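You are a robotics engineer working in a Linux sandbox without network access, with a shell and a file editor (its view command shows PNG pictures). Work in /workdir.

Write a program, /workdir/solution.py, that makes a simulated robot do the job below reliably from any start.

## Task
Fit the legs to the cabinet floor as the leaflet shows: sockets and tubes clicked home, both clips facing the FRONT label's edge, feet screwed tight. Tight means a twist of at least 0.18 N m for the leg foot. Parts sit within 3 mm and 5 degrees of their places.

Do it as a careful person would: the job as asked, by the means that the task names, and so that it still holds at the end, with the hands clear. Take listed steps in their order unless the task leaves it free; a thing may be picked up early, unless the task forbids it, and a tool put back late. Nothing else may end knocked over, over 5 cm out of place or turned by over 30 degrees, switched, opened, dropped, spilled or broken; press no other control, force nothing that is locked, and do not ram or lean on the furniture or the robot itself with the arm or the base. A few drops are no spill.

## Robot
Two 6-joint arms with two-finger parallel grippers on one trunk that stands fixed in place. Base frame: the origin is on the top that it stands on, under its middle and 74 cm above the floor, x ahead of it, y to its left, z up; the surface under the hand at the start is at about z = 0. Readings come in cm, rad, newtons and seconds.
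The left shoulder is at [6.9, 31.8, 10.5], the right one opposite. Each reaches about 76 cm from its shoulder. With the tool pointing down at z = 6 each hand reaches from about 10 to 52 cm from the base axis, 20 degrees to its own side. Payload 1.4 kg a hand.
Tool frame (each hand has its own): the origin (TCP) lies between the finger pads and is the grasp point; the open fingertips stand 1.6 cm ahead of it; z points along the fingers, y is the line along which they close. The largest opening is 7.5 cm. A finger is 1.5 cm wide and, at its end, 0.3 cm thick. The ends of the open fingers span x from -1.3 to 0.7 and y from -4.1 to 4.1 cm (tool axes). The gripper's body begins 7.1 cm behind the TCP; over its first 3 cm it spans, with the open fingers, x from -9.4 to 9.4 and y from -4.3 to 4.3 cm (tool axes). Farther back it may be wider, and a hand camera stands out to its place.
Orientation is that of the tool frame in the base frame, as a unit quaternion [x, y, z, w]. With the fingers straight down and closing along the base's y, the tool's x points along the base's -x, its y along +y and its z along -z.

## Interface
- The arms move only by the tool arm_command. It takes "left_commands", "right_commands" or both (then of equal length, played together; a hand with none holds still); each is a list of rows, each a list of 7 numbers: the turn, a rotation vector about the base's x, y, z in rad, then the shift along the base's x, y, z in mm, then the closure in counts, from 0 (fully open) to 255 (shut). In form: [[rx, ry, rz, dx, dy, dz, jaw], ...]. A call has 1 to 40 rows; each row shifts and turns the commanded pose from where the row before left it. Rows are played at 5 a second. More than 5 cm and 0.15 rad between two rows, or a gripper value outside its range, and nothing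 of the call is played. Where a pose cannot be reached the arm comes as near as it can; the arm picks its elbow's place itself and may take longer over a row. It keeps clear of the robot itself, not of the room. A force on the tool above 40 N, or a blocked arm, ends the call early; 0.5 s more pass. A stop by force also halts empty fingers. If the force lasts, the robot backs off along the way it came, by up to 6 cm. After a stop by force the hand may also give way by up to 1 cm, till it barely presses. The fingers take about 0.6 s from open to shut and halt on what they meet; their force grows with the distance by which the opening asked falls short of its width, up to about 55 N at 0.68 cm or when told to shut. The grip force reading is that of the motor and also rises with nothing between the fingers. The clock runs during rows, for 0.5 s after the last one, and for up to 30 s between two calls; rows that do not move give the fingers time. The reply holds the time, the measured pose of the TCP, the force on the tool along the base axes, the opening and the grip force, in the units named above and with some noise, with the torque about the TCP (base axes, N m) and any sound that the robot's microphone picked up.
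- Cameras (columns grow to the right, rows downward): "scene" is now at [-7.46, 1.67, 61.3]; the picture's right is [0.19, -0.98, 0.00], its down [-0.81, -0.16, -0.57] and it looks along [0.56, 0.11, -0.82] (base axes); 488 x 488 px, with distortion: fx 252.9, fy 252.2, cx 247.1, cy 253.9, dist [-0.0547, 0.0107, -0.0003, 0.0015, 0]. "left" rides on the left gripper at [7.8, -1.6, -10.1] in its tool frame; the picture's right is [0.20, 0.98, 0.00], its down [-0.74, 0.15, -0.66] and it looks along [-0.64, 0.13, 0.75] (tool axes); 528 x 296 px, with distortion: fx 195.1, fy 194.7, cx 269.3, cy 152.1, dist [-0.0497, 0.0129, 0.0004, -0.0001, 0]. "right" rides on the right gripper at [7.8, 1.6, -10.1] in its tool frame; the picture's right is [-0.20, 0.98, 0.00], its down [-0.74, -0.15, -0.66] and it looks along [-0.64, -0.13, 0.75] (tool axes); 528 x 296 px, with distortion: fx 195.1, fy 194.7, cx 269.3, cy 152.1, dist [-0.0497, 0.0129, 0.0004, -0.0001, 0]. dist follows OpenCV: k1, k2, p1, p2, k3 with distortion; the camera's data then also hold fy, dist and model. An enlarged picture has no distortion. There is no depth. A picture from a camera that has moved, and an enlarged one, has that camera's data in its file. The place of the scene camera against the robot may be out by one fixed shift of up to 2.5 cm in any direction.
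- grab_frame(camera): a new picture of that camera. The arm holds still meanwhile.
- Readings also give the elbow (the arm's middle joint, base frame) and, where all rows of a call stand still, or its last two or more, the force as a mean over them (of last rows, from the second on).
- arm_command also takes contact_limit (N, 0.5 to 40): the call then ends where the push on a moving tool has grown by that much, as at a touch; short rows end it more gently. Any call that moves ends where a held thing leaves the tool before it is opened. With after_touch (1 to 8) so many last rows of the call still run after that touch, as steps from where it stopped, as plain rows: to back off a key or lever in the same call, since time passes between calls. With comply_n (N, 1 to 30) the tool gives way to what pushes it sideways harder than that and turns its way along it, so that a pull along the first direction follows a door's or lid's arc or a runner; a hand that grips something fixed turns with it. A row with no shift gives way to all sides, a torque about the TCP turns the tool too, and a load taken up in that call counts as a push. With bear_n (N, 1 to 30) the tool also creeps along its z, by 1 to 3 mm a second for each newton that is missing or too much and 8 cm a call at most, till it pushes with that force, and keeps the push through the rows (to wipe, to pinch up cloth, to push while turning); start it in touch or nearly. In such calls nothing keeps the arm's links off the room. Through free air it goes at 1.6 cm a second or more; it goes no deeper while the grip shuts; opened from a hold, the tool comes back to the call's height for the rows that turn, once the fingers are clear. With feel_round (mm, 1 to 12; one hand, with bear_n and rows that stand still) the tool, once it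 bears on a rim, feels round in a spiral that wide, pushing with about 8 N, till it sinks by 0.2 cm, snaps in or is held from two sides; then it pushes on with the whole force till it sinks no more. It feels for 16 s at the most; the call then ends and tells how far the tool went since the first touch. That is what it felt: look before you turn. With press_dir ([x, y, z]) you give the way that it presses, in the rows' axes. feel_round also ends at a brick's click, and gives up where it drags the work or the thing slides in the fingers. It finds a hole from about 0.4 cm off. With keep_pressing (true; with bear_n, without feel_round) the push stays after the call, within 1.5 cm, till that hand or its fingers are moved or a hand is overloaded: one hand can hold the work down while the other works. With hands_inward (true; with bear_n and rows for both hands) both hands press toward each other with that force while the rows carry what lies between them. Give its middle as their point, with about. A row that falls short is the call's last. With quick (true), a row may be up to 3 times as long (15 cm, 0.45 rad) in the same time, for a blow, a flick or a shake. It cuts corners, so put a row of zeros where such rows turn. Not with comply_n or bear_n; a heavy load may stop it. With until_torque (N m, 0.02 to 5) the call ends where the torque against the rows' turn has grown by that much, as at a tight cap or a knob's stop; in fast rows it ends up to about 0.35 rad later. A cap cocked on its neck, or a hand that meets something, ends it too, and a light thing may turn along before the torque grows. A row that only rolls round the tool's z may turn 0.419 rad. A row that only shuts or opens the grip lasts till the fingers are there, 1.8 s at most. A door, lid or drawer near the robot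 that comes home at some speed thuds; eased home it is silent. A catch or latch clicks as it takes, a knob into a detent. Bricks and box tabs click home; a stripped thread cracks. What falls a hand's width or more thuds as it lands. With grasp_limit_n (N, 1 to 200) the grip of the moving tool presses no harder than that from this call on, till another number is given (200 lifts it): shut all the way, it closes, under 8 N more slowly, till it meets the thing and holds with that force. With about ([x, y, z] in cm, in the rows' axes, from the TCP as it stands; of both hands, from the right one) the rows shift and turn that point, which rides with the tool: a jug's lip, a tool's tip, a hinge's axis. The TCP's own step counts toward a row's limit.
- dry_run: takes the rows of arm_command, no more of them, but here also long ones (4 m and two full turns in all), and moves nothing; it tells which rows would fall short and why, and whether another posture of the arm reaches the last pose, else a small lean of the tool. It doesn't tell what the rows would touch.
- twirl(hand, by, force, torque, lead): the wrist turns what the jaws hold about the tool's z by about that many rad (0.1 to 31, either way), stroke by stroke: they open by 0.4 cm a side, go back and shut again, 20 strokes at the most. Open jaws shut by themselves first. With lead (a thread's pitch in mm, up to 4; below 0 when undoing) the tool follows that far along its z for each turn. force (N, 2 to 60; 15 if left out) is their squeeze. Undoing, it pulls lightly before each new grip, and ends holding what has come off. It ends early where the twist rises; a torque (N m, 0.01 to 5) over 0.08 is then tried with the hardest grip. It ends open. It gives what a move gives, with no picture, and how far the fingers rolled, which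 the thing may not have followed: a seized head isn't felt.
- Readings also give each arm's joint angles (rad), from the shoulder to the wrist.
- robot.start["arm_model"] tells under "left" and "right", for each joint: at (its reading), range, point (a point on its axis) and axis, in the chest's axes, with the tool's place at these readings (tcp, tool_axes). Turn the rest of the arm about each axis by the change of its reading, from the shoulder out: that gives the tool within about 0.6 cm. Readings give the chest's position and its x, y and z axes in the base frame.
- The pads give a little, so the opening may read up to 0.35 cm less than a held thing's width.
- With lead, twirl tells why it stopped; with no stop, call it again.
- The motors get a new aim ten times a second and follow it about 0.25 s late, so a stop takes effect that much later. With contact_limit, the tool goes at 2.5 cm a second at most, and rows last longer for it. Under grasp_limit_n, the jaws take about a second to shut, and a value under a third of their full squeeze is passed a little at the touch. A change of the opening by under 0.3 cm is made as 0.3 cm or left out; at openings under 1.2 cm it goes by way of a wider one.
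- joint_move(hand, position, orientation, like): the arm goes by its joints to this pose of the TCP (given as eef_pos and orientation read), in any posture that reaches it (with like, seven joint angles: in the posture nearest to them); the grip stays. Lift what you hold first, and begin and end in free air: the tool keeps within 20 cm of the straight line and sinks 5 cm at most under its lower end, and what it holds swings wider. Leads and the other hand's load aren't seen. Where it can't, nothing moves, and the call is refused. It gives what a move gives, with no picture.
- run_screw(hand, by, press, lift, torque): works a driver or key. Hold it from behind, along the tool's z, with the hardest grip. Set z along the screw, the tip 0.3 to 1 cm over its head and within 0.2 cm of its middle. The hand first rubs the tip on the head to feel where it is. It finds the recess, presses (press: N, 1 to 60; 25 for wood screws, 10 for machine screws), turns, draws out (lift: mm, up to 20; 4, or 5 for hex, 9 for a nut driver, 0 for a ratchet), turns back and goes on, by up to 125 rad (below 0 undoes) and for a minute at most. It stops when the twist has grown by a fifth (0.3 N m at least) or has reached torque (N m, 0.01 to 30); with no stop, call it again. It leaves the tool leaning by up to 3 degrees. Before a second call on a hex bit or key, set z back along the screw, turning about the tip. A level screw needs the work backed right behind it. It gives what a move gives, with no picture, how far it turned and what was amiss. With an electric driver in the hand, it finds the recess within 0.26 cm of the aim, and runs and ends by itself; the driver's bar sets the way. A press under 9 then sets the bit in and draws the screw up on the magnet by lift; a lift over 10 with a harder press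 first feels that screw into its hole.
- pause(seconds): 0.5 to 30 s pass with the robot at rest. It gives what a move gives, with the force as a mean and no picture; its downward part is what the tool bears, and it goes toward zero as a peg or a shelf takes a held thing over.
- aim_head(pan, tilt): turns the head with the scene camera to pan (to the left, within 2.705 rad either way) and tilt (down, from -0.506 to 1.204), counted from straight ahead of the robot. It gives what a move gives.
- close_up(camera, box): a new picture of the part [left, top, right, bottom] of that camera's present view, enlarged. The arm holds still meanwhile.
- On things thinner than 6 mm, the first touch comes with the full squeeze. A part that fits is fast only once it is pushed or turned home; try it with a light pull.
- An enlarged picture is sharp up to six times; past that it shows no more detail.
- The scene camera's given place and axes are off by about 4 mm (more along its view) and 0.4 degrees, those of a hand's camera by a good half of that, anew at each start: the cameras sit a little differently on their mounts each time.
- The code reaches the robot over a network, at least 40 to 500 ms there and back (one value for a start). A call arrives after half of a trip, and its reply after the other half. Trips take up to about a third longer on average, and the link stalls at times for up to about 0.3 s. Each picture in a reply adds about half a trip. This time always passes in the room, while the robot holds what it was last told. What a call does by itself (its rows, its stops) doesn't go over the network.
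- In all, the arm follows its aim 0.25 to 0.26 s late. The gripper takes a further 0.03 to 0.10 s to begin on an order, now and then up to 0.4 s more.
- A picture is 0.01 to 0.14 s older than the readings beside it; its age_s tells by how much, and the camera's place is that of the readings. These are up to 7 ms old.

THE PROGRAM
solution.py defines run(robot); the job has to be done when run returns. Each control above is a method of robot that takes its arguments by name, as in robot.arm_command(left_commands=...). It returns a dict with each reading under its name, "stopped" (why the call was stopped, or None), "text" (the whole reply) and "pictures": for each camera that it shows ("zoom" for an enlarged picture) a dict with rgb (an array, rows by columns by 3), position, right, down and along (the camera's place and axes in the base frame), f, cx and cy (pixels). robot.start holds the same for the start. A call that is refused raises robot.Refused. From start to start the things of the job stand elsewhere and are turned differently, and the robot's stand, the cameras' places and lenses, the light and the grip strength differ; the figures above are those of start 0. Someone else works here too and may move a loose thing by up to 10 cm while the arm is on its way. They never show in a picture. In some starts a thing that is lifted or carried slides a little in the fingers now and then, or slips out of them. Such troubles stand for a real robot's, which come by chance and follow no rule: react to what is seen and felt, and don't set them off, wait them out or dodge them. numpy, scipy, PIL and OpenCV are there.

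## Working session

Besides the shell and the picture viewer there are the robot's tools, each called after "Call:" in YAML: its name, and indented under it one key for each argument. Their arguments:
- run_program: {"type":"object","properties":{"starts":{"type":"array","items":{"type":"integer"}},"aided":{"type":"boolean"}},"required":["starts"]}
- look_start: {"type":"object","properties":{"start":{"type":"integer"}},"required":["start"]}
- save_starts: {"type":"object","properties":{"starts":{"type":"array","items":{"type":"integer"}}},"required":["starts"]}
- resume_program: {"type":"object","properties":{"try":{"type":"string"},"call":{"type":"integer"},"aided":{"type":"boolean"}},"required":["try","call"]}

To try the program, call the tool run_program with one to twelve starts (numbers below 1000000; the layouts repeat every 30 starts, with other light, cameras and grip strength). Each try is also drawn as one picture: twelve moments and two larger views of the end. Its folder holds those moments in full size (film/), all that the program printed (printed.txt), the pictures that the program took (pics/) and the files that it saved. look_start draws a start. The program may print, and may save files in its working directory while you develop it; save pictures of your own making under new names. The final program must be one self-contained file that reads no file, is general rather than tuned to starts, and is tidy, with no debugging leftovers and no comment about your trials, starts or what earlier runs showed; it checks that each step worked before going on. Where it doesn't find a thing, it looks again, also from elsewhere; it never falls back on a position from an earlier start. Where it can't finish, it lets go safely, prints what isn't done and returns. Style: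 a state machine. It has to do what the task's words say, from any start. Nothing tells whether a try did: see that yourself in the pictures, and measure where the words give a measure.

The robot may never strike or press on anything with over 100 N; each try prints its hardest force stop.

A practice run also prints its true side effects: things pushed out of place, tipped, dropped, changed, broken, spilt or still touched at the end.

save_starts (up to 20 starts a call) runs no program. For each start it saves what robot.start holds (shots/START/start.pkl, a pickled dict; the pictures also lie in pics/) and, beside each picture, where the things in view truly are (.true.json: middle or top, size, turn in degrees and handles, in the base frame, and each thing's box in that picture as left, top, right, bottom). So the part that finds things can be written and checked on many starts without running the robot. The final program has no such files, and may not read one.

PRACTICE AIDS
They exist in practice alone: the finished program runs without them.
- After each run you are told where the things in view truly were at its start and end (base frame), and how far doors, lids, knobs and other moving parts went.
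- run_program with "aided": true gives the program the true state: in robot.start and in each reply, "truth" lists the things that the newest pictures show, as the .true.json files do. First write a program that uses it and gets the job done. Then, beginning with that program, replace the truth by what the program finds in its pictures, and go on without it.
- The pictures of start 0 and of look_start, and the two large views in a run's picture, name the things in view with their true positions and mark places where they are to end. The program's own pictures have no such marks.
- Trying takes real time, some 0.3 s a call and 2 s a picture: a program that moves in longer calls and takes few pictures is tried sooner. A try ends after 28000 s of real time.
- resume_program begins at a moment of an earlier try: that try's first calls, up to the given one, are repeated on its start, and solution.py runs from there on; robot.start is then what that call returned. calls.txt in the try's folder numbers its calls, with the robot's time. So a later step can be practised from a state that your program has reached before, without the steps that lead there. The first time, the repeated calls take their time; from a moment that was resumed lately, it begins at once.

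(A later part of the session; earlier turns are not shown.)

Call:
run_program:
  starts: [31,4,5,6,7,8,9,11,13,14,16,19]
  aided: true

```text
start 31: the program ran to its end; ended at 1178 s after 591 calls; force stops 0; side effects: none; picture: runs/036_start31/film.png
truly, at the start (base frame, cm): cabinet floor middle [32.0, -19.0, 1.1], turned -90.0 degrees; toe kick clip middle [42.4, 10.3, 0.9], turned 61.0 degrees; toe kick clip middle [53.5, 19.7, 0.9], turned -142.0 degrees; leg socket middle [15.9, 11.9, 1.9], turned 129.0 degrees; leg tube middle [24.1, -47.1, 4.4], turned -77.0 degrees; leg foot middle [18.2, -64.0, 2.3], turned 167.0 degrees; leg socket middle [19.9, 23.3, 1.9], turned -104.0 degrees; leg tube middle [32.4, -45.6, 4.4], turned -110.0 degrees; leg foot middle [38.6, -73.5, 2.3], turned 11.0 degrees; leg socket middle [27.1, 9.1, 1.9], turned -85.0 degrees; leg tube middle [39.5, -47.2, 4.4], turned -90.0 degrees; leg foot middle [57.5, -56.6, 2.3], turned -163.0 degrees; leg socket middle [30.2, 21.9, 1.9], turned -117.0 degrees; leg tube middle [51.8, -45.4, 4.4], turned -80.0 degrees; leg foot middle [8.7, -44.2, 2.3], turned -53.0 degrees; foot holder middle [34.5, -58.5, 1.1], turned -90.0 degrees
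truly, at the end (base frame, cm): cabinet floor middle [31.9, -19.0, 1.1], turned -90.0 degrees; toe kick clip middle [23.7, -33.5, 7.7], turned -90.0 degrees; toe kick clip middle [23.7, -4.4, 7.7], turned -90.0 degrees; leg socket middle [39.9, -33.5, 3.0], turned 38.0 degrees; leg tube middle [24.4, -33.5, 6.8], turned -78.0 degrees; leg foot middle [39.9, -33.5, 10.9], turned -119.0 degrees; leg socket middle [24.4, -4.5, 3.0], turned -134.0 degrees; leg tube middle [39.9, -33.5, 6.8], turned -80.0 degrees; leg foot middle [24.4, -33.5, 10.9], turned 40.0 degrees; leg socket middle [24.4, -33.5, 3.0], turned -115.0 degrees; leg tube middle [24.4, -4.5, 6.8], turned 0.0 degrees; leg foot middle [39.9, -4.5, 10.9], turned -104.0 degrees; leg socket middle [39.9, -4.5, 3.0], turned -103.0 degrees; leg tube middle [39.9, -4.5, 6.8], turned -6.0 degrees; leg foot middle [24.4, -4.5, 10.9], turned 37.0 degrees; foot holder middle [34.5, -58.5, 1.1], turned -90.0 degrees
t=1171 setbacks 1 fast 14

start 4: the program ran to its end; ended at 1419 s after 907 calls; force stops 0; side effects: none; picture: runs/036_start4/film.png
truly, at the start (base frame, cm): cabinet floor middle [32.0, -19.0, 1.1], turned -90.0 degrees; toe kick clip middle [50.2, 9.2, 0.9], turned -54.0 degrees; toe kick clip middle [43.3, 19.6, 0.9], turned -168.0 degrees; leg socket middle [21.3, 10.0, 1.9], turned -82.0 degrees; leg tube middle [21.8, -45.5, 2.1], turned 116.0 degrees; leg foot middle [16.7, -57.5, 2.3], turned -114.0 degrees; leg socket middle [25.1, 21.9, 1.9], turned -91.0 degrees; leg tube middle [30.9, -45.1, 4.4], turned -86.0 degrees; leg foot middle [50.8, -56.9, 2.3], turned 10.0 degrees; leg socket middle [34.3, 9.8, 1.9], turned 99.0 degrees; leg tube middle [39.0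, -45.6, 4.4], turned -77.0 degrees; leg foot middle [12.4, -68.4, 2.3], turned -75.0 degrees; leg socket middle [33.1, 21.8, 1.9], turned 102.0 degrees; leg tube middle [47.8, -46.0, 2.1], turned -170.0 degrees; leg foot middle [39.9, -73.6, 2.3], turned -50.0 degrees; foot holder middle [34.5, -58.5, 1.1], turned -90.0 degrees
truly, at the end (base frame, cm): cabinet floor middle [32.0, -19.0, 1.1], turned -90.0 degrees; toe kick clip middle [50.2, 9.2, 0.9], turned -54.0 degrees; toe kick clip middle [43.3, 19.6, 0.9], turned -168.0 degrees; leg socket middle [40.0, -33.5, 3.0], turned -157.0 degrees; leg tube middle [20.0, -56.5, 2.1], turned 18.0 degrees; leg foot middle [15.5, -58.0, 2.3], turned -116.0 degrees; leg socket middle [24.5, -4.5, 3.0], turned -122.0 degrees; leg tube middle [40.0, -33.5, 6.8], turned -71.0 degrees; leg foot middle [50.8, -56.9, 2.3], turned 10.0 degrees; leg socket middle [24.5, -33.5, 3.0], turned 84.0 degrees; leg tube middle [24.5, -4.5, 6.8], turned 13.0 degrees; leg foot middle [12.4, -68.4, 2.3], turned -75.0 degrees; leg socket middle [40.0, -4.5, 3.0], turned 101.0 degrees; leg tube middle [40.0, -4.5, 6.8], turned -103.0 degrees; leg foot middle [39.9, -73.6, 2.3], turned -50.0 degrees
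t=1418 setbacks 25 fast 7

start 5: the program ran to its end; ended at 962 s after 588 calls; force stops 0; side effects: none; picture: runs/036_start5/film.png
truly, at the start (base frame, cm): cabinet floor middle [32.0, -19.0, 1.1], turned -90.0 degrees; toe kick clip middle [44.4, 11.4, 0.9], turned -35.0 degrees; toe kick clip middle [49.3, 21.2, 0.9], turned -65.0 degrees; leg socket middle [24.5, 7.8, 1.9], turned -97.0 degrees; leg tube middle [16.8, -45.4, 4.4], turned -101.0 degrees; leg foot middle [58.0, -46.1, 2.3], turned -97.0 degrees; leg socket middle [14.8, 14.1, 1.9], turned -83.0 degrees; leg tube middle [31.5, -45.7, 4.4], turned -94.0 degrees; leg foot middle [9.6, -54.9, 2.3], turned -157.0 degrees; leg socket middle [35.0, 10.9, 1.9], turned -96.0 degrees; leg tube middle [38.6, -46.8, 2.1], turned 137.0 degrees; leg foot middle [18.7, -71.5, 2.3], turned 71.0 degrees; leg socket middle [24.2, 20.3, 1.9], turned -76.0 degrees; leg tube middle [47.0, -48.3, 4.4], turned -75.0 degrees; leg foot middle [50.5, -66.8, 2.3], turned -150.0 degrees; foot holder middle [34.5, -58.5, 1.1], turned -90.0 degrees
truly, at the end (base frame, cm): cabinet floor middle [31.9, -19.0, 1.1], turned -90.0 degrees; toe kick clip middle [23.6, -33.5, 7.7], turned -90.0 degrees; toe kick clip middle [23.6, -4.5, 7.7], turned -91.0 degrees; leg socket middle [24.4, -33.5, 3.0], turned -127.0 degrees; leg tube middle [39.9, -33.5, 6.8], turned -54.0 degrees; leg foot middle [24.4, -4.5, 10.9], turned -22.0 degrees; leg socket middle [39.9, -33.5, 3.0], turned -173.0 degrees; leg tube middle [24.4, -4.5, 6.8], turned -19.0 degrees; leg foot middle [24.4, -33.5, 10.9], turned -81.0 degrees; leg socket middle [39.9, -4.5, 3.0], turned -81.0 degrees; leg tube middle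 [39.9, -4.5, 6.8], turned -165.0 degrees; leg foot middle [39.9, -33.5, 10.9], turned 131.0 degrees; leg socket middle [24.4, -4.5, 3.0], turned -106.0 degrees; leg tube middle [24.4, -33.5, 6.8], turned -104.0 degrees; leg foot middle [39.9, -4.5, 10.9], turned -74.0 degrees; foot holder middle [34.5, -58.5, 1.1], turned -90.0 degrees
t=958 setbacks 0 fast 14

start 6: the program ran to its end; ended at 992 s after 604 calls; force stops 0; side effects: none; picture: runs/036_start6/film.png
truly, at the start (base frame, cm): cabinet floor middle [32.0, -19.0, 1.1], turned -90.0 degrees; toe kick clip middle [45.4, 9.1, 0.9], turned -55.0 degrees; toe kick clip middle [54.3, 11.3, 0.9], turned 89.0 degrees; leg socket middle [20.1, 11.2, 1.9], turned -82.0 degrees; leg tube middle [22.6, -45.3, 4.4], turned -86.0 degrees; leg foot middle [20.9, -52.4, 2.3], turned 18.0 degrees; leg socket middle [21.9, 23.0, 1.9], turned -67.0 degrees; leg tube middle [30.8, -44.7, 4.4], turned -99.0 degrees; leg foot middle [53.7, -53.7, 2.3], turned 24.0 degrees; leg socket middle [36.4, 8.2, 1.9], turned -102.0 degrees; leg tube middle [37.2, -47.3, 4.4], turned -93.0 degrees; leg foot middle [12.1, -62.9, 2.3], turned 64.0 degrees; leg socket middle [35.4, 17.0, 1.9], turned -67.0 degrees; leg tube middle [49.5, -44.3, 4.4], turned -72.0 degrees; leg foot middle [58.1, -63.4, 2.3], turned 135.0 degrees; foot holder middle [34.5, -58.5, 1.1], turned -90.0 degrees
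truly, at the end (base frame, cm): cabinet floor middle [31.9, -19.0, 1.1], turned -90.0 degrees; toe kick clip middle [23.7, -4.5, 7.7], turned -90.0 degrees; toe kick clip middle [23.7, -33.4, 7.7], turned -91.0 degrees; leg socket middle [39.9, -33.5, 3.0], turned -158.0 degrees; leg tube middle [24.4, -4.5, 6.8], turned 5.0 degrees; leg foot middle [24.4, -4.5, 10.9], turned 122.0 degrees; leg socket middle [24.4, -4.5, 3.0], turned -112.0 degrees; leg tube middle [39.9, -33.5, 6.8], turned -70.0 degrees; leg foot middle [39.9, -33.5, 10.9], turned 38.0 degrees; leg socket middle [24.4, -33.5, 3.0], turned 154.0 degrees; leg tube middle [24.4, -33.5, 6.8], turned -49.0 degrees; leg foot middle [24.4, -33.5, 10.9], turned 124.0 degrees; leg socket middle [39.9, -4.5, 3.0], turned -113.0 degrees; leg tube middle [39.9, -4.5, 6.8], turned 17.0 degrees; leg foot middle [39.9, -4.5, 10.9], turned -151.0 degrees; foot holder middle [34.5, -58.5, 1.1], turned -90.0 degrees
t=988 setbacks 0 fast 14

start 7: the program ran to its end; ended at 1134 s after 679 calls; force stops 0; side effects: none; picture: runs/036_start7/film.png
truly, at the start (base frame, cm): cabinet floor middle [27.0, -19.0, 1.1], turned -90.0 degrees; toe kick clip middle [46.6, 9.1, 0.9], turned -44.0 degrees; toe kick clip middle [38.9, 25.0, 0.9], turned -131.0 degrees; leg socket middle [18.2, 11.1, 1.9], turned -82.0 degrees; leg tube middle [20.2, -46.5, 4.4], turned -89.0 degrees; leg socket middle [13.1, 19.3, 1.9], turned 78.0 degrees; leg tube middle [27.6, -47.9, 4.4], turned -90.0 degrees; leg foot middle [11.9, -50.7, 2.3], turned -79.0 degrees; leg socket middle [31.3, 9.0, 1.9], turned -96.0 degrees; leg tube middle [35.3, -45.2, 4.4], turned -91.0 degrees; leg foot middle [1.1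, -57.1, 2.3], turned -17.0 degrees; leg socket middle [26.6, 25.4, 1.9], turned 149.0 degrees; leg tube middle [41.0, -45.8, 4.4], turned -90.0 degrees; leg foot middle [42.5, -54.0, 2.3], turned -118.0 degrees; foot holder middle [29.5, -58.5, 1.1], turned -90.0 degrees; leg leaflet middle [54.6, -23.3, 13.3], turned -89.0 degrees
truly, at the end (base frame, cm): cabinet floor middle [27.0, -19.0, 1.1], turned -90.0 degrees; toe kick clip middle [18.8, -4.5, 7.7], turned -91.0 degrees; toe kick clip middle [18.6, -33.5, 7.7], turned -90.0 degrees; leg socket middle [19.4, -33.5, 3.0], turned -24.0 degrees; leg tube middle [35.0, -4.5, 6.8], turned 0.0 degrees; leg foot middle [35.0, -4.5, 10.9], turned 124.0 degrees; leg socket middle [19.5, -4.5, 3.0], turned 63.0 degrees; leg tube middle [19.4, -33.5, 6.8], turned -16.0 degrees; leg foot middle [19.4, -33.5, 10.9], turned -9.0 degrees; leg socket middle [34.9, -33.5, 3.0], turned -156.0 degrees; leg tube middle [34.9, -33.5, 6.8], turned -77.0 degrees; leg foot middle [19.5, -4.5, 10.9], turned 154.0 degrees; leg socket middle [35.0, -4.5, 3.0], turned 119.0 degrees; leg tube middle [19.5, -4.5, 6.8], turned 1.0 degrees; leg foot middle [34.9, -33.5, 10.9], turned -89.0 degrees; foot holder middle [29.5, -58.5, 1.1], turned -90.0 degrees
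t=1130 setbacks 3 fast 14

start 8: the program ran to its end; ended at 957 s after 585 calls; force stops 0; side effects: none; picture: runs/036_start8/film.png
truly, at the start (base frame, cm): cabinet floor middle [32.0, -19.0, 1.1], turned -90.0 degrees; toe kick clip middle [52.8, 9.5, 0.9], turned -60.0 degrees; toe kick clip middle [57.7, 19.0, 0.9], turned -112.0 degrees; leg socket middle [26.4, 8.7, 1.9], turned -125.0 degrees; leg tube middle [19.0, -44.4, 4.4], turned -99.0 degrees; leg foot middle [12.1, -52.1, 2.3], turned -39.0 degrees; leg socket middle [25.8, 21.1, 1.9], turned -126.0 degrees; leg tube middle [27.5, -45.1, 4.4], turned -105.0 degrees; leg foot middle [53.6, -58.1, 2.3], turned 124.0 degrees; leg socket middle [35.6, 10.6, 1.9], turned -104.0 degrees; leg tube middle [38.4, -46.6, 4.4], turned -90.0 degrees; leg foot middle [39.0, -54.0, 3.3], turned -90.0 degrees; leg socket middle [34.8, 20.8, 1.9], turned -98.0 degrees; leg tube middle [49.8, -47.4, 4.4], turned -120.0 degrees; leg foot middle [47.9, -68.8, 2.3], turned -81.0 degrees; foot holder middle [34.5, -58.5, 1.1], turned -90.0 degrees
truly, at the end (base frame, cm): cabinet floor middle [32.0, -19.0, 1.1], turned -90.0 degrees; toe kick clip middle [23.7, -4.6, 7.7], turned -90.0 degrees; toe kick clip middle [23.7, -33.5, 7.7], turned -90.0 degrees; leg socket middle [40.0, -33.5, 3.0], turned 174.0 degrees; leg tube middle [24.5, -4.5, 6.8], turned 5.0 degrees; leg foot middle [24.5, -33.5, 10.9], turned 19.0 degrees; leg socket middle [24.5, -4.5, 3.0], turned -157.0 degrees; leg tube middle [24.5, -33.5, 6.8], turned -61.0 degrees; leg foot middle [40.0, -33.5, 10.9], turned 151.0 degrees; leg socket middle [24.5, -33.5, 3.0], turned 133.0 degrees; leg tube middle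 [40.0, -33.5, 6.8], turned -60.0 degrees; leg foot middle [24.5, -4.5, 10.9], turned 1.0 degrees; leg socket middle [40.0, -4.5, 3.0], turned -100.0 degrees; leg tube middle [40.0, -4.5, 6.8], turned -16.0 degrees; leg foot middle [40.0, -4.5, 10.9], turned -7.0 degrees; foot holder middle [34.5, -58.5, 1.1], turned -90.0 degrees
t=953 setbacks 0 fast 14

start 9: the program ran to its end; ended at 1076 s after 611 calls; force stops 0; side effects: none; picture: runs/036_start9/film.png
truly, at the start (base frame, cm): cabinet floor middle [32.0, -14.0, 1.1], turned -90.0 degrees; toe kick clip middle [45.4, 14.1, 0.9], turned -55.0 degrees; toe kick clip middle [55.6, 19.0, 0.9], turned -125.0 degrees; leg socket middle [22.3, 13.8, 1.9], turned -121.0 degrees; leg tube middle [26.2, -41.9, 4.4], turned -90.0 degrees; leg socket middle [24.2, 29.7, 1.9], turned -121.0 degrees; leg tube middle [32.3, -41.4, 4.4], turned -94.0 degrees; leg foot middle [26.6, -57.7, 3.3], turned -98.0 degrees; leg socket middle [34.7, 14.8, 1.9], turned -12.0 degrees; leg tube middle [39.0, -40.8, 4.4], turned -90.0 degrees; leg foot middle [45.8, -62.1, 2.3], turned 55.0 degrees; leg socket middle [33.9, 28.3, 1.9], turned 70.0 degrees; leg tube middle [49.4, -40.4, 4.4], turned -81.0 degrees; leg foot middle [45.2, -51.7, 2.3], turned 66.0 degrees; foot holder middle [31.6, -53.9, 1.1], turned -98.0 degrees; leg leaflet middle [58.8, -12.8, 13.3], turned -92.0 degrees
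truly, at the end (base frame, cm): cabinet floor middle [31.9, -14.0, 1.1], turned -90.0 degrees; toe kick clip middle [23.7, 0.5, 7.7], turned -90.0 degrees; toe kick clip middle [23.7, -28.6, 7.7], turned -90.0 degrees; leg socket middle [24.4, -28.5, 3.0], turned -136.0 degrees; leg tube middle [24.4, 0.5, 6.8], turned -2.0 degrees; leg foot middle [39.9, -28.5, 10.9], turned 72.0 degrees; leg socket middle [24.4, 0.5, 3.0], turned 133.0 degrees; leg tube middle [24.4, -28.5, 6.8], turned -96.0 degrees; leg foot middle [24.4, -28.5, 10.9], turned -38.0 degrees; leg socket middle [39.9, -28.5, 3.0], turned -132.0 degrees; leg tube middle [39.9, -28.5, 6.8], turned -76.0 degrees; leg foot middle [39.9, 0.5, 10.9], turned 144.0 degrees; leg socket middle [39.9, 0.5, 3.0], turned 84.0 degrees; leg tube middle [39.9, 0.5, 6.8], turned -22.0 degrees; leg foot middle [24.4, 0.5, 10.9], turned 157.0 degrees; foot holder middle [31.6, -53.9, 1.1], turned -98.0 degrees
t=1070 setbacks 1 fast 14

start 11: the program ran to its end; ended at 602 s after 457 calls; force stops 0; side effects: none; picture: runs/036_start11/film.png
truly, at the start (base frame, cm): cabinet floor middle [32.0, -19.0, 1.1], turned -90.0 degrees; toe kick clip middle [47.8, 11.3, 0.9], turned -85.0 degrees; toe kick clip middle [56.3, 18.6, 0.9], turned -134.0 degrees; leg socket middle [13.8, 8.9, 1.9], turned -127.0 degrees; leg tube middle [25.9, -46.5, 4.4], turned -85.0 degrees; leg foot middle [11.0, -44.5, 2.3], turned -48.0 degrees; leg socket middle [24.3, 13.1, 1.9], turned -102.0 degrees; leg tube middle [32.5, -46.5, 4.4], turned -84.0 degrees; leg foot middle [12.1, -64.0, 2.3], turned 135.0 degrees; leg socket middle [33.4, 10.7, 1.9], turned 40.0 degrees; leg tube middle [39.0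, -45.8, 4.4], turned -90.0 degrees; leg foot middle [36.3, -71.1, 2.3], turned 58.0 degrees; leg socket middle [31.5, 23.2, 1.9], turned -96.0 degrees; leg tube middle [49.0, -46.4, 2.1], turned 67.0 degrees; leg foot middle [49.5, -62.8, 2.3], turned 81.0 degrees; foot holder middle [34.5, -58.5, 1.1], turned -90.0 degrees
truly, at the end (base frame, cm): cabinet floor middle [32.0, -19.0, 1.1], turned -90.0 degrees; toe kick clip middle [47.8, 11.3, 0.9], turned -85.0 degrees; toe kick clip middle [56.3, 18.6, 0.9], turned -134.0 degrees; leg socket middle [40.0, -33.5, 3.0], turned 144.0 degrees; leg tube middle [40.0, -4.5, 6.8], turned 21.0 degrees; leg foot middle [11.0, -44.5, 2.3], turned -48.0 degrees; leg socket middle [24.5, -4.5, 3.0], turned -87.0 degrees; leg tube middle [32.5, -46.5, 4.4], turned -84.0 degrees; leg foot middle [12.1, -64.0, 2.3], turned 135.0 degrees; leg socket middle [24.5, -33.5, 3.0], turned -48.0 degrees; leg tube middle [39.0, -45.8, 4.4], turned -90.0 degrees; leg foot middle [36.3, -71.1, 2.3], turned 58.0 degrees; leg socket middle [40.0, -4.5, 3.0], turned -124.0 degrees; leg tube middle [47.7, -45.5, 2.1], turned 143.0 degrees; leg foot middle [49.5, -62.8, 2.3], turned 81.0 degrees; foot holder middle [34.6, -58.4, 1.1], turned -90.0 degrees
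t=602 setbacks 25 fast 5

start 13: the program ran to its end; ended at 1158 s after 674 calls; force stops 0; side effects: none; picture: runs/036_start13/film.png
truly, at the start (base frame, cm): cabinet floor middle [32.0, 21.0, 1.1], turned -90.0 degrees; toe kick clip middle [42.7, 48.8, 0.9], turned -70.0 degrees; toe kick clip middle [43.4, 58.6, 0.9], turned -162.0 degrees; leg socket middle [18.0, 49.3, 1.9], turned -121.0 degrees; leg tube middle [14.9, -4.3, 4.4], turned -122.0 degrees; leg foot middle [17.0, -26.4, 2.3], turned -104.0 degrees; leg socket middle [12.4, 58.9, 1.9], turned -87.0 degrees; leg tube middle [26.8, -5.7, 4.4], turned -82.0 degrees; leg foot middle [56.8, -21.2, 2.3], turned -152.0 degrees; leg socket middle [29.5, 49.4, 1.9], turned -99.0 degrees; leg tube middle [33.2, -4.7, 4.4], turned -90.0 degrees; leg foot middle [30.5, -27.5, 2.3], turned -19.0 degrees; leg socket middle [28.4, 59.3, 1.9], turned -97.0 degrees; leg tube middle [52.4, -4.1, 2.1], turned -174.0 degrees; leg foot middle [25.4, -13.7, 2.3], turned -48.0 degrees; foot holder middle [34.5, -18.5, 1.1], turned -90.0 degrees
truly, at the end (base frame, cm): cabinet floor middle [31.9, 21.0, 1.1], turned -90.0 degrees; toe kick clip middle [23.7, 6.5, 7.7], turned -88.0 degrees; toe kick clip middle [23.7, 35.5, 7.7], turned -90.0 degrees; leg socket middle [39.9, 6.5, 3.0], turned 149.0 degrees; leg tube middle [39.9, 35.5, 6.8], turned -31.0 degrees; leg foot middle [39.9, 35.5, 10.9], turned 47.0 degrees; leg socket middle [39.9, 35.5, 3.0], turned 167.0 degrees; leg tube middle [24.4, 35.5, 6.8], turned -22.0 degrees; leg foot middle [39.9, 6.5, 10.9], turned -122.0 degrees; leg socket middle [24.4, 35.5, 3.0], turned -83.0 degrees; leg tube middle [24.4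, 6.5, 6.8], turned -90.0 degrees; leg foot middle [24.4, 6.5, 10.9], turned 86.0 degrees; leg socket middle [24.4, 6.5, 3.0], turned -157.0 degrees; leg tube middle [39.9, 6.5, 6.8], turned 68.0 degrees; leg foot middle [24.4, 35.5, 10.9], turned 17.0 degrees
t=1152 setbacks 2 fast 14

start 14: the program ran to its end; ended at 1016 s after 591 calls; force stops 0; side effects: none; picture: runs/036_start14/film.png
truly, at the start (base frame, cm): cabinet floor middle [32.0, -9.0, 1.1], turned -90.0 degrees; toe kick clip middle [47.4, 19.8, 0.9], turned -49.0 degrees; toe kick clip middle [46.2, 32.0, 0.9], turned -171.0 degrees; leg socket middle [16.5, 20.1, 1.9], turned -82.0 degrees; leg tube middle [20.6, -35.8, 4.4], turned -64.0 degrees; leg foot middle [16.5, -53.1, 2.3], turned 73.0 degrees; leg socket middle [25.0, 30.7, 1.9], turned -172.0 degrees; leg tube middle [31.4, -37.7, 2.1], turned -16.0 degrees; leg foot middle [54.5, -48.1, 2.3], turned -31.0 degrees; leg socket middle [33.1, 19.4, 1.9], turned -83.0 degrees; leg tube middle [39.7, -36.1, 4.4], turned -83.0 degrees; leg foot middle [44.7, -43.8, 2.3], turned 154.0 degrees; leg socket middle [35.5, 31.6, 1.9], turned 120.0 degrees; leg tube middle [46.6, -34.9, 4.4], turned -101.0 degrees; leg foot middle [48.1, -62.0, 2.3], turned -176.0 degrees; foot holder middle [34.5, -48.5, 1.1], turned -90.0 degrees
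truly, at the end (base frame, cm): cabinet floor middle [31.9, -9.0, 1.1], turned -90.0 degrees; toe kick clip middle [23.7, -23.5, 7.7], turned -89.0 degrees; toe kick clip middle [23.7, 5.5, 7.7], turned -90.0 degrees; leg socket middle [24.4, -23.5, 3.0], turned -172.0 degrees; leg tube middle [39.9, -23.5, 6.8], turned -34.0 degrees; leg foot middle [24.4, -23.5, 10.9], turned 147.0 degrees; leg socket middle [39.9, 5.5, 3.0], turned 159.0 degrees; leg tube middle [39.9, 5.5, 6.8], turned -59.0 degrees; leg foot middle [24.4, 5.5, 10.9], turned 43.0 degrees; leg socket middle [39.9, -23.5, 3.0], turned -144.0 degrees; leg tube middle [24.4, 5.5, 6.8], turned -7.0 degrees; leg foot middle [39.9, -23.5, 10.9], turned -177.0 degrees; leg socket middle [24.4, 5.5, 3.0], turned 15.0 degrees; leg tube middle [24.4, -23.5, 6.8], turned -57.0 degrees; leg foot middle [39.9, 5.5, 10.9], turned -116.0 degrees; foot holder middle [34.5, -48.5, 1.1], turned -90.0 degrees
t=1010 setbacks 0 fast 14

start 16: the program ran to its end; ended at 1197 s after 626 calls; force stops 0; side effects: none; picture: runs/036_start16/film.png
truly, at the start (base frame, cm): cabinet floor middle [27.0, -19.0, 1.1], turned -90.0 degrees; toe kick clip middle [35.5, 9.9, 0.9], turned -68.0 degrees; toe kick clip middle [49.1, 12.2, 0.9], turned 179.0 degrees; leg socket middle [13.7, 11.6, 1.9], turned -77.0 degrees; leg tube middle [15.8, -45.5, 4.4], turned -110.0 degrees; leg foot middle [51.7, -49.2, 2.3], turned -85.0 degrees; leg socket middle [18.5, 22.4, 1.9], turned -90.0 degrees; leg tube middle [22.9, -46.1, 4.4], turned -94.0 degrees; leg foot middle [17.5, -66.3, 2.3], turned 80.0 degrees; leg socket middle [24.0, 8.2, 1.9], turned -70.0 degrees; leg tube middle [32.9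, -46.8, 2.1], turned 140.0 degrees; leg foot middle [50.5, -58.5, 2.3], turned 15.0 degrees; leg socket middle [29.7, 18.8, 1.9], turned -108.0 degrees; leg tube middle [41.7, -49.2, 4.4], turned -104.0 degrees; foot holder middle [29.5, -58.5, 1.1], turned -90.0 degrees; leg leaflet middle [54.0, -18.3, 13.3], turned -91.0 degrees
truly, at the end (base frame, cm): cabinet floor middle [26.9, -19.0, 1.1], turned -90.0 degrees; toe kick clip middle [18.6, -33.5, 7.7], turned -91.0 degrees; toe kick clip middle [18.7, -4.5, 7.7], turned -90.0 degrees; leg socket middle [19.4, -33.5, 3.0], turned 163.0 degrees; leg tube middle [19.4, -4.5, 6.8], turned 10.0 degrees; leg foot middle [34.9, -33.5, 10.9], turned -71.0 degrees; leg socket middle [19.4, -4.5, 3.0], turned -151.0 degrees; leg tube middle [34.9, -4.5, 6.8], turned -4.0 degrees; leg foot middle [19.4, -4.5, 10.9], turned -144.0 degrees; leg socket middle [34.9, -33.5, 3.0], turned -146.0 degrees; leg tube middle [19.4, -33.5, 6.8], turned 69.0 degrees; leg foot middle [34.9, -4.5, 10.9], turned 89.0 degrees; leg socket middle [34.9, -4.5, 3.0], turned -124.0 degrees; leg tube middle [34.9, -33.5, 6.8], turned -91.0 degrees; leg foot middle [19.4, -33.5, 10.9], turned 111.0 degrees; foot holder middle [29.5, -58.5, 1.1], turned -90.0 degrees
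t=1191 setbacks 1 fast 14

start 19: the program ran to its end; ended at 1319 s after 735 calls; force stops 0; side effects: none; picture: runs/036_start19/film.png
truly, at the start (base frame, cm): cabinet floor middle [32.0, -19.0, 1.1], turned -90.0 degrees; toe kick clip middle [45.0, 8.8, 0.9], turned -53.0 degrees; toe kick clip middle [57.7, 9.3, 0.9], turned -18.0 degrees; leg socket middle [23.6, 11.2, 1.9], turned -99.0 degrees; leg tube middle [18.4, -47.9, 2.1], turned 87.0 degrees; leg foot middle [48.3, -59.0, 2.3], turned 160.0 degrees; leg socket middle [13.7, 14.1, 1.9], turned -96.0 degrees; leg tube middle [27.1, -46.8, 4.4], turned -86.0 degrees; leg foot middle [14.1, -62.0, 2.3], turned -172.0 degrees; leg socket middle [35.2, 9.9, 1.9], turned -101.0 degrees; leg tube middle [38.0, -45.7, 4.4], turned -108.0 degrees; leg foot middle [53.1, -46.6, 2.3], turned 2.0 degrees; leg socket middle [28.3, 24.1, 1.9], turned 71.0 degrees; leg tube middle [45.5, -44.8, 4.4], turned -89.0 degrees; foot holder middle [34.5, -58.5, 1.1], turned -90.0 degrees
truly, at the end (base frame, cm): cabinet floor middle [31.9, -19.0, 1.1], turned -90.0 degrees; toe kick clip middle [23.7, -4.5, 7.7], turned -90.0 degrees; toe kick clip middle [23.7, -33.4, 7.7], turned -90.0 degrees; leg socket middle [39.9, -33.5, 3.0], turned -173.0 degrees; leg tube middle [39.9, -4.5, 6.8], turned -148.0 degrees; leg foot middle [24.4, -33.5, 10.9], turned -169.0 degrees; leg socket middle [39.9, -4.5, 3.0], turned -141.0 degrees; leg tube middle [39.9, -33.5, 6.8], turned -56.0 degrees; leg foot middle [24.4, -4.5, 10.9], turned -37.0 degrees; leg socket middle [24.4, -33.5, 3.0], turned -116.0 degrees; leg tube middle [24.4, -4.5, 6.8], turned -32.0 degrees; leg foot middle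 [39.9, -33.5, 10.9], turned 16.0 degrees; leg socket middle [24.4, -4.5, 3.0], turned 71.0 degrees; leg tube middle [24.4, -33.5, 6.8], turned -119.0 degrees; leg foot middle [39.9, -4.5, 10.9], turned -131.0 degrees; foot holder middle [34.5, -58.5, 1.1], turned -90.0 degrees
t=1313 setbacks 3 fast 14
```

```bash
cd /workdir && cat tools/sum.py | head -40; for d in runs/036_*; do echo "== $d"; grep "Setback\|END\|Not done\|Done" $d/log.txt | cut -c1-170 | uniq -c | head -8; done
```

```text
"sum.py RUNPREFIX... [-cN]: setbacks with context"
import sys,glob,re
c=int(next((a[2:] for a in sys.argv if a.startswith('-c')),2))
for a in sys.argv[1:]:
  if a.startswith('-'): continue
  for run in sorted(glob.glob('/workdir/runs/'+a+'*')):
    try: L=[l.rstrip() for l in open(run+'/log.txt')]
    except FileNotFoundError: continue
    n=lambda w: sum(bool(re.match(r'\[\d+\] t=\d+ '+w,l)) for l in L)
    print('==',run.split('/')[-1],' '.join('%s %d'%(w.lower(),n(w)) for w in 'SURVEY SEARCH PICK SET_DOWN REGRIP SCREW PUT_BACK'.split() if n(w)),'miss',sum('enter False' in l for l in L),'|',' '.join(x[:150] for x in L[-2:] if not x.startswith(' ')))
    k=0
    for i,l in enumerate(L):
        if k>=8: break
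        if l.startswith(('Setback','Traceback')) or ('~' in l and not re.search('None (heard: snap|stops so|.{4,5} hand out.*short by 0.0 cm)|torque grew',l)):
            k+=1; st=next((x for x in L[i::-1] if x.startswith('[')),'')
            if l.startswith('Setback'):
                print('  ',st[:130])
                for x in L[max(0,i-c):i]:
                    if not x.startswith('['): print('     ',x.strip()[:150])
            print('    >',l.strip()[:170])
== runs/036_start11
      1 Setback: the socket is no longer at [24.8 13.3  1.8]
      1 Setback: the right hand closed to 4.0 cm, not to 3.4 cm
      1 Setback: the front left tube did not go in
      9 Setback: the cabinet floor is not in sight
      1 Setback: the front left tube did not go in
      8 Setback: the cabinet floor is not in sight
      1 Setback: the front left tube did not go in
      3 Setback: the cabinet floor is not in sight
== runs/036_start13
      1 Setback: the left hand did not get down to the foot
      1 Setback: the left arm was stopped: something is in its way
      1 Done: all four legs are fitted.
      1 END t=1152 setbacks 2 cpu 89
== runs/036_start14
      1 Done: all four legs are fitted.
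      1 END t=1010 setbacks 0 cpu 84
== runs/036_start16
      1 Setback: the left arm was stopped: something is in its way
      1 Done: all four legs are fitted.
      1 END t=1191 setbacks 1 cpu 123
== runs/036_start19
      1 Setback: the right hand closed to 4.0 cm, not to 3.4 cm
      2 Setback: the right hand closed to 3.96 cm, not to 3.4 cm
      1 Done: all four legs are fitted.
      1 END t=1313 setbacks 3 cpu 146
== runs/036_start31
      1 Setback: the right arm was stopped: something is in its way
      1 Done: all four legs are fitted.
      1 END t=1171 setbacks 1 cpu 98
== runs/036_start4
      1 Setback: the right hand closed to 4.0 cm, not to 3.4 cm
      1 Setback: the right hand closed to 3.99 cm, not to 3.4 cm
      1 Setback: the right hand closed to 4.05 cm, not to 3.4 cm
      1 Setback: the right arm was stopped: stopped in row 5 (right hand): the held thing left the tool; the commanded pose is now the measured one
      1 Setback: the right hand closed to 3.98 cm, not to 3.4 cm
      1 Setback: the right hand closed to 4.0 cm, not to 3.4 cm
      1 Setback: the right hand closed to 4.04 cm, not to 3.4 cm
      1 Setback: the right hand closed to 4.02 cm, not to 3.4 cm
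== runs/036_start5
      1 Done: all four legs are fitted.
      1 END t=958 setbacks 0 cpu 92
== runs/036_start6
      1 Done: all four legs are fitted.
      1 END t=988 setbacks 0 cpu 96
== runs/036_start7
      1 Setback: the left arm was stopped: something is in its way
      1 Setback: the right hand did not get down to the foot
      1 Setback: the right arm was stopped: something is in its way
      1 Done: all four legs are fitted.
      1 END t=1130 setbacks 3 cpu 136
== runs/036_start8
      1 Done: all four legs are fitted.
      1 END t=953 setbacks 0 cpu 91
== runs/036_start9
      1 Setback: the right arm was stopped: something is in its way
      1 Done: all four legs are fitted.
      1 END t=1070 setbacks 1 cpu 98
```

```bash
cd /workdir && python3 tools/sum.py 036_start11 036_start19 -c5 | cut -c1-190; grep -n "PICK.*tube\|closed to" runs/036_start4/log.txt | cut -c1-170 | head -30
```

```text
== 036_start11 survey 3 pick 8 put_back 1 miss 0 | Not done: the front left tube, the back right tube, the front right tube, the front left clip, the front right clip, the back left foot, th
   [61] t=71 PICK right the back left socket at [24.8 13.3  1.8] tilt 0 grasp 20 w4.3 tool 20 stand None
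      board [ 32.89 -18.41   2.  ] 0.019 leaflet [ 52.46 -18.03  -0.  ] holder [ 36.08 -57.84   2.2 ]
      [('clip', 48.2, 11.9, 0, 0.85), ('tube', 27.2, -46.0, 0, 0.81), ('clip', 56.7, 19.4, 0, 0.79), ('tube', 33.8, -45.8, 0, 0.79), ('tube', 40.3, -45.0, 0
      part m0.10 n464 [-0.9  7.8  1.3  0.2  0.1 -0. ] (1) f019
    > Setback: the socket is no longer at [24.8 13.3  1.8]
   [189] t=262 PICK right the back left tube at [ 50.1 -45.4   2.1] tilt 84 grasp 52 w3.4 tool 32 stand None
      exert (0.0,) [ 0.3  0.7 -0.1  0.1  0.  -0. ] F[2.2, 0.1, -0.3] M[-0.2, 0.31, -0.08] w4.11
      part m0.85 n211 [ 3.1  2.   1.7 -0.7  0.3  0.2] (1) f032
      settle [-1.2  0.9 -1.6  0.3  0.5  0.1]
      settle [-0.6 -0.5  1.9  0.1  0.2 -0.1]
    > Setback: the right hand closed to 4.0 cm, not to 3.4 cm
   [265] t=370 INSERT true off [-3. -2. 38.] thought [ 0.2 -1.  32. ] yaw 160.0
      enter True [-0.2  0.2 16.5 -0.2 -0.4  0.2] F[0.5, -1.0, 3.9] M[-0.06, -0.06, -0.04] w3.25
      bear (2.0,) [ 0.4 -0.8 13.  -1.6 -1.1  0.8] F[-3.1, -0.2, 11.6] M[0.14, 0.13, 0.06] w3.25
      bear (5.0,) [-1.2 -0.7 12.7 -1.7 -1.6  0.7] F[-1.1, -6.3, 10.1] M[0.22, 0.13, 0.09] w3.25
      bear (8.0,) [-1.2 -0.7 12.2 -1.7 -1.4  0.9] F[0.5, -4.8, 13.0] M[0.12, 0.15, 0.18] w3.25
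    > Setback: the front left tube did not go in
   [273] t=382 RECOVER
      bear (2.0,) [ 0.4 -0.8 13.  -1.6 -1.1  0.8] F[-3.1, -0.2, 11.6] M[0.14, 0.13, 0.06] w3.25
      bear (5.0,) [-1.2 -0.7 12.7 -1.7 -1.6  0.7] F[-1.1, -6.3, 10.1] M[0.22, 0.13, 0.09] w3.25
      bear (8.0,) [-1.2 -0.7 12.2 -1.7 -1.4  0.9] F[0.5, -4.8, 13.0] M[0.12, 0.15, 0.18] w3.25
      Setback: the front left tube did not go in
    > Setback: the cabinet floor is not in sight
   [280] t=390 RECOVER
      bear (8.0,) [-1.2 -0.7 12.2 -1.7 -1.4  0.9] F[0.5, -4.8, 13.0] M[0.12, 0.15, 0.18] w3.25
      Setback: the front left tube did not go in
      Setback: the cabinet floor is not in sight
    > Setback: the cabinet floor is not in sight
   [287] t=398 RECOVER
      Setback: the cabinet floor is not in sight
      Setback: the cabinet floor is not in sight
    > Setback: the cabinet floor is not in sight
   [294] t=406 RECOVER
      Setback: the cabinet floor is not in sight
      Setback: the cabinet floor is not in sight
    > Setback: the cabinet floor is not in sight
   [301] t=414 RECOVER
      Setback: the cabinet floor is not in sight
      Setback: the cabinet floor is not in sight
    > Setback: the cabinet floor is not in sight
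== 036_start19 survey 4 pick 19 set_down 2 regrip 1 screw 4 miss 4 | Done: all four legs are fitted. END t=1313 setbacks 3 cpu 146
   [181] t=279 PICK right the back left tube at [ 17.8 -47.4   2.1] tilt 84 grasp 52 w3.4 tool 32 stand None
      exert (0.0,) [ 0.2 -0.5 -0.2 -0.  -0.5  0. ] F[2.1, -1.0, 1.5] M[0.39, 0.66, 0.17] w4.11
      part m0.83 n213 [ 2.5  0.1  3.3 -0.2  0.   1. ] (1) f033
      settle [-0.3 -1.   2.1 -0.   0.1 -0.3]
      settle [-1.3  0.7 -0.1 -0.  -0.1 -0. ]
    > Setback: the right hand closed to 4.0 cm, not to 3.4 cm
   [214] t=321 PICK right the back left tube at [ 18.  -47.4   2.1] tilt 84 grasp 52 w3.4 tool 32 stand None
      [('clip', 44.6, 9.2, 0, 0.85), ('clip', 57.2, 9.7, 0, 0.84), ('tube', 26.4, -46.3, 0, 0.81), ('tube', 37.3, -45.2, 0, 0.8), ('tube', 18.0, -47.4, 84, 
      part m0.82 n213 [ 2.9  0.3  3.  -0.2  0.   0.9] (1) f034
      settle [-1.   0.8  1.3 -0.1  0.   0.4]
      settle [ 1.2  0.2 -0.3  0.1  0.2  0. ]
    > Setback: the right hand closed to 3.96 cm, not to 3.4 cm
   [246] t=375 PICK right the back left tube at [ 18.1 -47.3   2.1] tilt 84 grasp 52 w3.4 tool 32 stand None
      [('clip', 57.2, 9.7, 0, 0.84), ('clip', 44.5, 9.2, 0, 0.84), ('tube', 26.5, -46.3, 0, 0.81), ('tube', 37.3, -45.2, 0, 0.78), ('tube', 18.1, -47.3, 84,
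      part m0.83 n213 [ 2.9  0.5  3.4 -0.2  0.   1.1] (1) f035
      settle [-0.8  0.2  1.6  0.   0.   0.3]
      settle [ 0.2  0.1 -0.5 -0.  -0.1 -0.1]
    > Setback: the right hand closed to 3.96 cm, not to 3.4 cm
    > ~ 443 708.1 arm_command None the left forearm leant on something, up to 5 N
91:[152] t=240 PICK right the back left tube at [ 47.3 -46.1   2.1] tilt 84 grasp 90 w3.4 tool 6 stand [14.21  9.81  1.67]
95:Setback: the right hand closed to 4.0 cm, not to 3.4 cm
102:[186] t=284 PICK right the back left tube at [ 47.2 -45.7   2.1] tilt 84 grasp 90 w3.4 tool 6 stand [14.21  9.81  1.67]
106:Setback: the right hand closed to 3.99 cm, not to 3.4 cm
113:[219] t=341 PICK right the back left tube at [ 47.4 -46.2   2.1] tilt 84 grasp 90 w3.4 tool 6 stand [14.21  9.81  1.67]
117:Setback: the right hand closed to 4.05 cm, not to 3.4 cm
124:[251] t=395 PICK right the back left tube at [ 21.4 -45.4   2.1] tilt 84 grasp 90 w3.4 tool 6 stand [14.21  9.81  1.67]
138:[286] t=456 PICK right the back left tube at [ 47.4 -46.4   2.1] tilt 84 grasp 90 w3.4 tool 6 stand [14.21  9.81  1.67]
142:Setback: the right hand closed to 3.98 cm, not to 3.4 cm
149:[319] t=513 PICK right the back left tube at [ 47.5 -47.2   2.1] tilt 84 grasp 90 w3.4 tool 16 stand [14.21  9.81  1.67]
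153:Setback: the right hand closed to 4.0 cm, not to 3.4 cm
160:[352] t=570 PICK right the back left tube at [ 47.7 -47.4   2.1] tilt 84 grasp 90 w3.4 tool 6 stand [14.21  9.81  1.67]
164:Setback: the right hand closed to 4.04 cm, not to 3.4 cm
171:[384] t=626 PICK right the back left tube at [ 47.6 -46.    2.1] tilt 84 grasp 90 w3.4 tool 6 stand [14.21  9.81  1.67]
175:Setback: the right hand closed to 4.02 cm, not to 3.4 cm
182:[416] t=681 PICK right the back left tube at [ 47.7 -46.9   2.1] tilt 84 grasp 90 w3.4 tool 6 stand [14.21  9.81  1.67]
186:Setback: the right hand closed to 4.0 cm, not to 3.4 cm
193:[449] t=737 PICK right the back left tube at [ 47.6 -46.9   2.1] tilt 84 grasp 90 w3.4 tool 16 stand [14.21  9.81  1.67]
197:Setback: the right hand closed to 4.04 cm, not to 3.4 cm
204:[483] t=795 PICK right the back left tube at [ 47.7 -47.8   2.1] tilt 84 grasp 90 w3.4 tool 6 stand [14.21  9.81  1.67]
208:Setback: the right hand closed to 3.98 cm, not to 3.4 cm
215:[517] t=850 PICK right the back left tube at [ 47.7 -47.6   2.1] tilt 84 grasp 90 w3.4 tool 6 stand [14.21  9.81  1.67]
219:Setback: the right hand closed to 4.02 cm, not to 3.4 cm
226:[549] t=902 PICK right the back left tube at [ 47.7 -48.5   2.1] tilt 84 grasp 90 w3.4 tool 16 stand [14.21  9.81  1.67]
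230:Setback: the right hand closed to 4.02 cm, not to 3.4 cm
237:[583] t=957 PICK right the back left tube at [ 47.8 -48.8   2.1] tilt 84 grasp 90 w3.4 tool 16 stand [14.21  9.81  1.67]
247:[607] t=1014 PICK left the back left tube at [18.  12.   2.1] tilt 84 grasp 44 w3.4 tool 40 stand None
272:[646] t=1079 PICK right the front left tube at [ 38.5 -45.7   4.4] tilt 0 grasp 10 w3.4 tool 10 stand None
288:[668] t=1113 PICK right the back right tube at [ 30.4 -45.1   4.4] tilt 0 grasp 10 w3.4 tool 10 stand None
```

```bash
cd /workdir && python3 tools/sum.py 036_start13 036_start16 036_start31 036_start7 036_start9 -c4 | cut -c1-230
```

```text
== 036_start13 survey 3 pick 16 set_down 2 regrip 1 screw 5 miss 4 | Done: all four legs are fitted. END t=1152 setbacks 2 cpu 89
    > ~ 595 1016.3 arm_command None left hand out of reach, approached as far as the arm can: row 1 (row 1: joint 6 at its end (1 is at the shoulder); short by 0.5 cm and 0.035
   [589] t=1004 SCREW the front right foot
      seated m0.76 n367 [ 0.3  0.   8.7 -0.1  0.2 -0. ] (3) f090
      ~ 595 1016.3 arm_command None left hand out of reach, approached as far as the arm can: row 1 (row 1: joint 6 at its end (1 is at the shoulder); short
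      settle [ 2.1  0.8 23.8  2.3 -1.4  6.3]
      settle [ 2.6 -0.2 25.   1.9 -1.6  6.3]
    > Setback: the left hand did not get down to the foot
    > ~ 602 1024.0 arm_command None left hand out of reach, approached as far as the arm can: row 1 (row 1: joint 4, 6 at its end (1 is at the shoulder); short by 2.6 cm and 0.
   [602] t=1024 SURVEY
      ~ 602 1024.0 arm_command None left hand out of reach, approached as far as the arm can: row 1 (row 1: joint 4, 6 at its end (1 is at the shoulder); sh
      truth [('floor', 31.9, 21.0, 1.1, 0), ('clip', 23.7, 6.5, 7.7, 0), ('clip', 23.7, 35.5, 7.7, 0), ('socket', 40.0, 6.5, 3.0, 0), ('tube', 39.9, 35.5, 6
    > Setback: the left arm was stopped: something is in its way
== 036_start16 survey 2 pick 18 set_down 1 regrip 1 screw 4 miss 1 | Done: all four legs are fitted. END t=1191 setbacks 1 cpu 123
    > ~ 93 163.9 arm_command None left hand out of reach, approached as far as the arm can: row 6 (row 6: the arm would meet the robot's body; short by 0.3 cm and 0.0 rad)
   [90] t=158 PICK left the front left socket at [20.2 22.4  1.8] tilt 0 grasp 0 w4.3 tool 0 stand None
      exert (0.0,) [ 0.6 -0.1  0.2  0.  -0.  -0.1] F[-3.0, 4.2, -2.8] M[-0.1, 0.09, -0.14] w4.1
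      part m0.77 n483 [-2.9  1.5 -1.6  0.5  1.   0. ] (1) f024
      ~ 93 163.9 arm_command None left hand out of reach, approached as far as the arm can: row 6 (row 6: the arm would meet the robot's body; short by 0.3 
    > Setback: the left arm was stopped: something is in its way
== 036_start31 survey 2 pick 16 set_down 1 screw 4 miss 0 | Done: all four legs are fitted. END t=1171 setbacks 1 cpu 98
    > ~ 395 735.9 arm_command None right hand out of reach, approached as far as the arm can: row 1 (row 1: the arm would meet the robot's body; short by 0.3 cm and 0.0 rad)
   [389] t=719 PICK right the front left foot at [  7.5 -44.1   2.3] tilt 0 grasp 10 w5.2 tool 10 stand None
      part m0.78 n305 [-2.4 -1.7  0.2  0.2  0.3 -0. ] (1) f069
      settle [-0.5 -2.4  0.2 -0.4  0.4  0.3]
      ~ 395 735.9 arm_command None right hand out of reach, approached as far as the arm can: row 1 (row 1: the arm would meet the robot's body; short by 0.
    > Setback: the right arm was stopped: something is in its way
== 036_start7 survey 4 search 2 pick 16 set_down 1 screw 5 miss 0 | Done: all four legs are fitted. END t=1130 setbacks 3 cpu 136
    > ~ 88 145.1 arm_command None left hand out of reach, approached as far as the arm can: row 3 (row 3: the arm would meet the robot's body; short by 0.5 cm and 0.0 rad)
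   [85] t=140 PICK left the front left socket at [13.  19.6  1.8] tilt 0 grasp 0 w4.3 tool 0 stand None
      exert (0.0,) [ 1.   1.  -0.9 -0.1  0.2  0.2] F[-6.5, 8.5, -5.2] M[-0.02, -0.01, 0.0] w4.08
      part m0.73 n475 [-3.8 -2.   0.1  0.6  0.5  0. ] (1) f022
      ~ 88 145.1 arm_command None left hand out of reach, approached as far as the arm can: row 3 (row 3: the arm would meet the robot's body; short by 0.5 
    > Setback: the left arm was stopped: something is in its way
    > ~ 472 733.0 arm_command None right hand out of reach, approached as far as the arm can: row 1 (row 1: joint 4, 6 at its end (1 is at the shoulder); short by 1.2 cm and 0.
   [467] t=726 SCREW the front left foot
      seated m0.76 n368 [ 0.4 -0.1  9.2  0.1  0.1  0. ] (3) f082
      ~ 472 733.0 arm_command None right hand out of reach, approached as far as the arm can: row 1 (row 1: joint 4, 6 at its end (1 is at the shoulder); sh
      settle [ -3.  -11.   22.3  -3.9  -0.4   3.9]
      settle [ -3.7 -11.2  22.8  -4.1  -0.4   4. ]
    > Setback: the right hand did not get down to the foot
    > ~ 479 740.3 arm_command None right hand out of reach, approached as far as the arm can: row 1 (row 1: joint 4, 6 at its end (1 is at the shoulder); short by 2.4 cm and 0.
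    > ~ 483 744.9 arm_command None right hand out of reach, approached as far as the arm can: row 2 (row 2: joint 4, 6 at its end (1 is at the shoulder); short by 2.5 cm and 0.
   [479] t=740 SURVEY
      ~ 479 740.3 arm_command None right hand out of reach, approached as far as the arm can: row 1 (row 1: joint 4, 6 at its end (1 is at the shoulder); sh
      truth [('floor', 27.0, -19.0, 1.1, 0), ('clip', 18.8, -4.5, 7.7, 0), ('clip', 18.7, -33.5, 7.7, 0), ('socket', 19.5, -33.5, 3.0, 0), ('tube', 35.0, -4
      ~ 483 744.9 arm_command None right hand out of reach, approached as far as the arm can: row 2 (row 2: joint 4, 6 at its end (1 is at the shoulder); sh
    > Setback: the right arm was stopped: something is in its way
== 036_start9 survey 2 pick 16 set_down 1 screw 4 miss 0 | Done: all four legs are fitted. END t=1070 setbacks 1 cpu 98
    > ~ 405 664.8 arm_command None right hand out of reach, approached as far as the arm can: row 2 (row 2: the arm would meet the robot's body; short by 0.7 cm and 0.017 rad)
   [402] t=654 PICK right the front left foot at [ 14.  -38.8   2.3] tilt 0 grasp 20 w5.2 tool 20 stand None
      seated m0.78 n340 [ 0.4  0.   0.4 -0.1  0.4 -0. ] (3) f068
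      part m0.67 n292 [-11.4  -0.1  -0.7  -0.    0.5  -0. ] (1) f069
      ~ 405 664.8 arm_command None right hand out of reach, approached as far as the arm can: row 2 (row 2: the arm would meet the robot's body; short by 0.
    > Setback: the right arm was stopped: something is in its way
```

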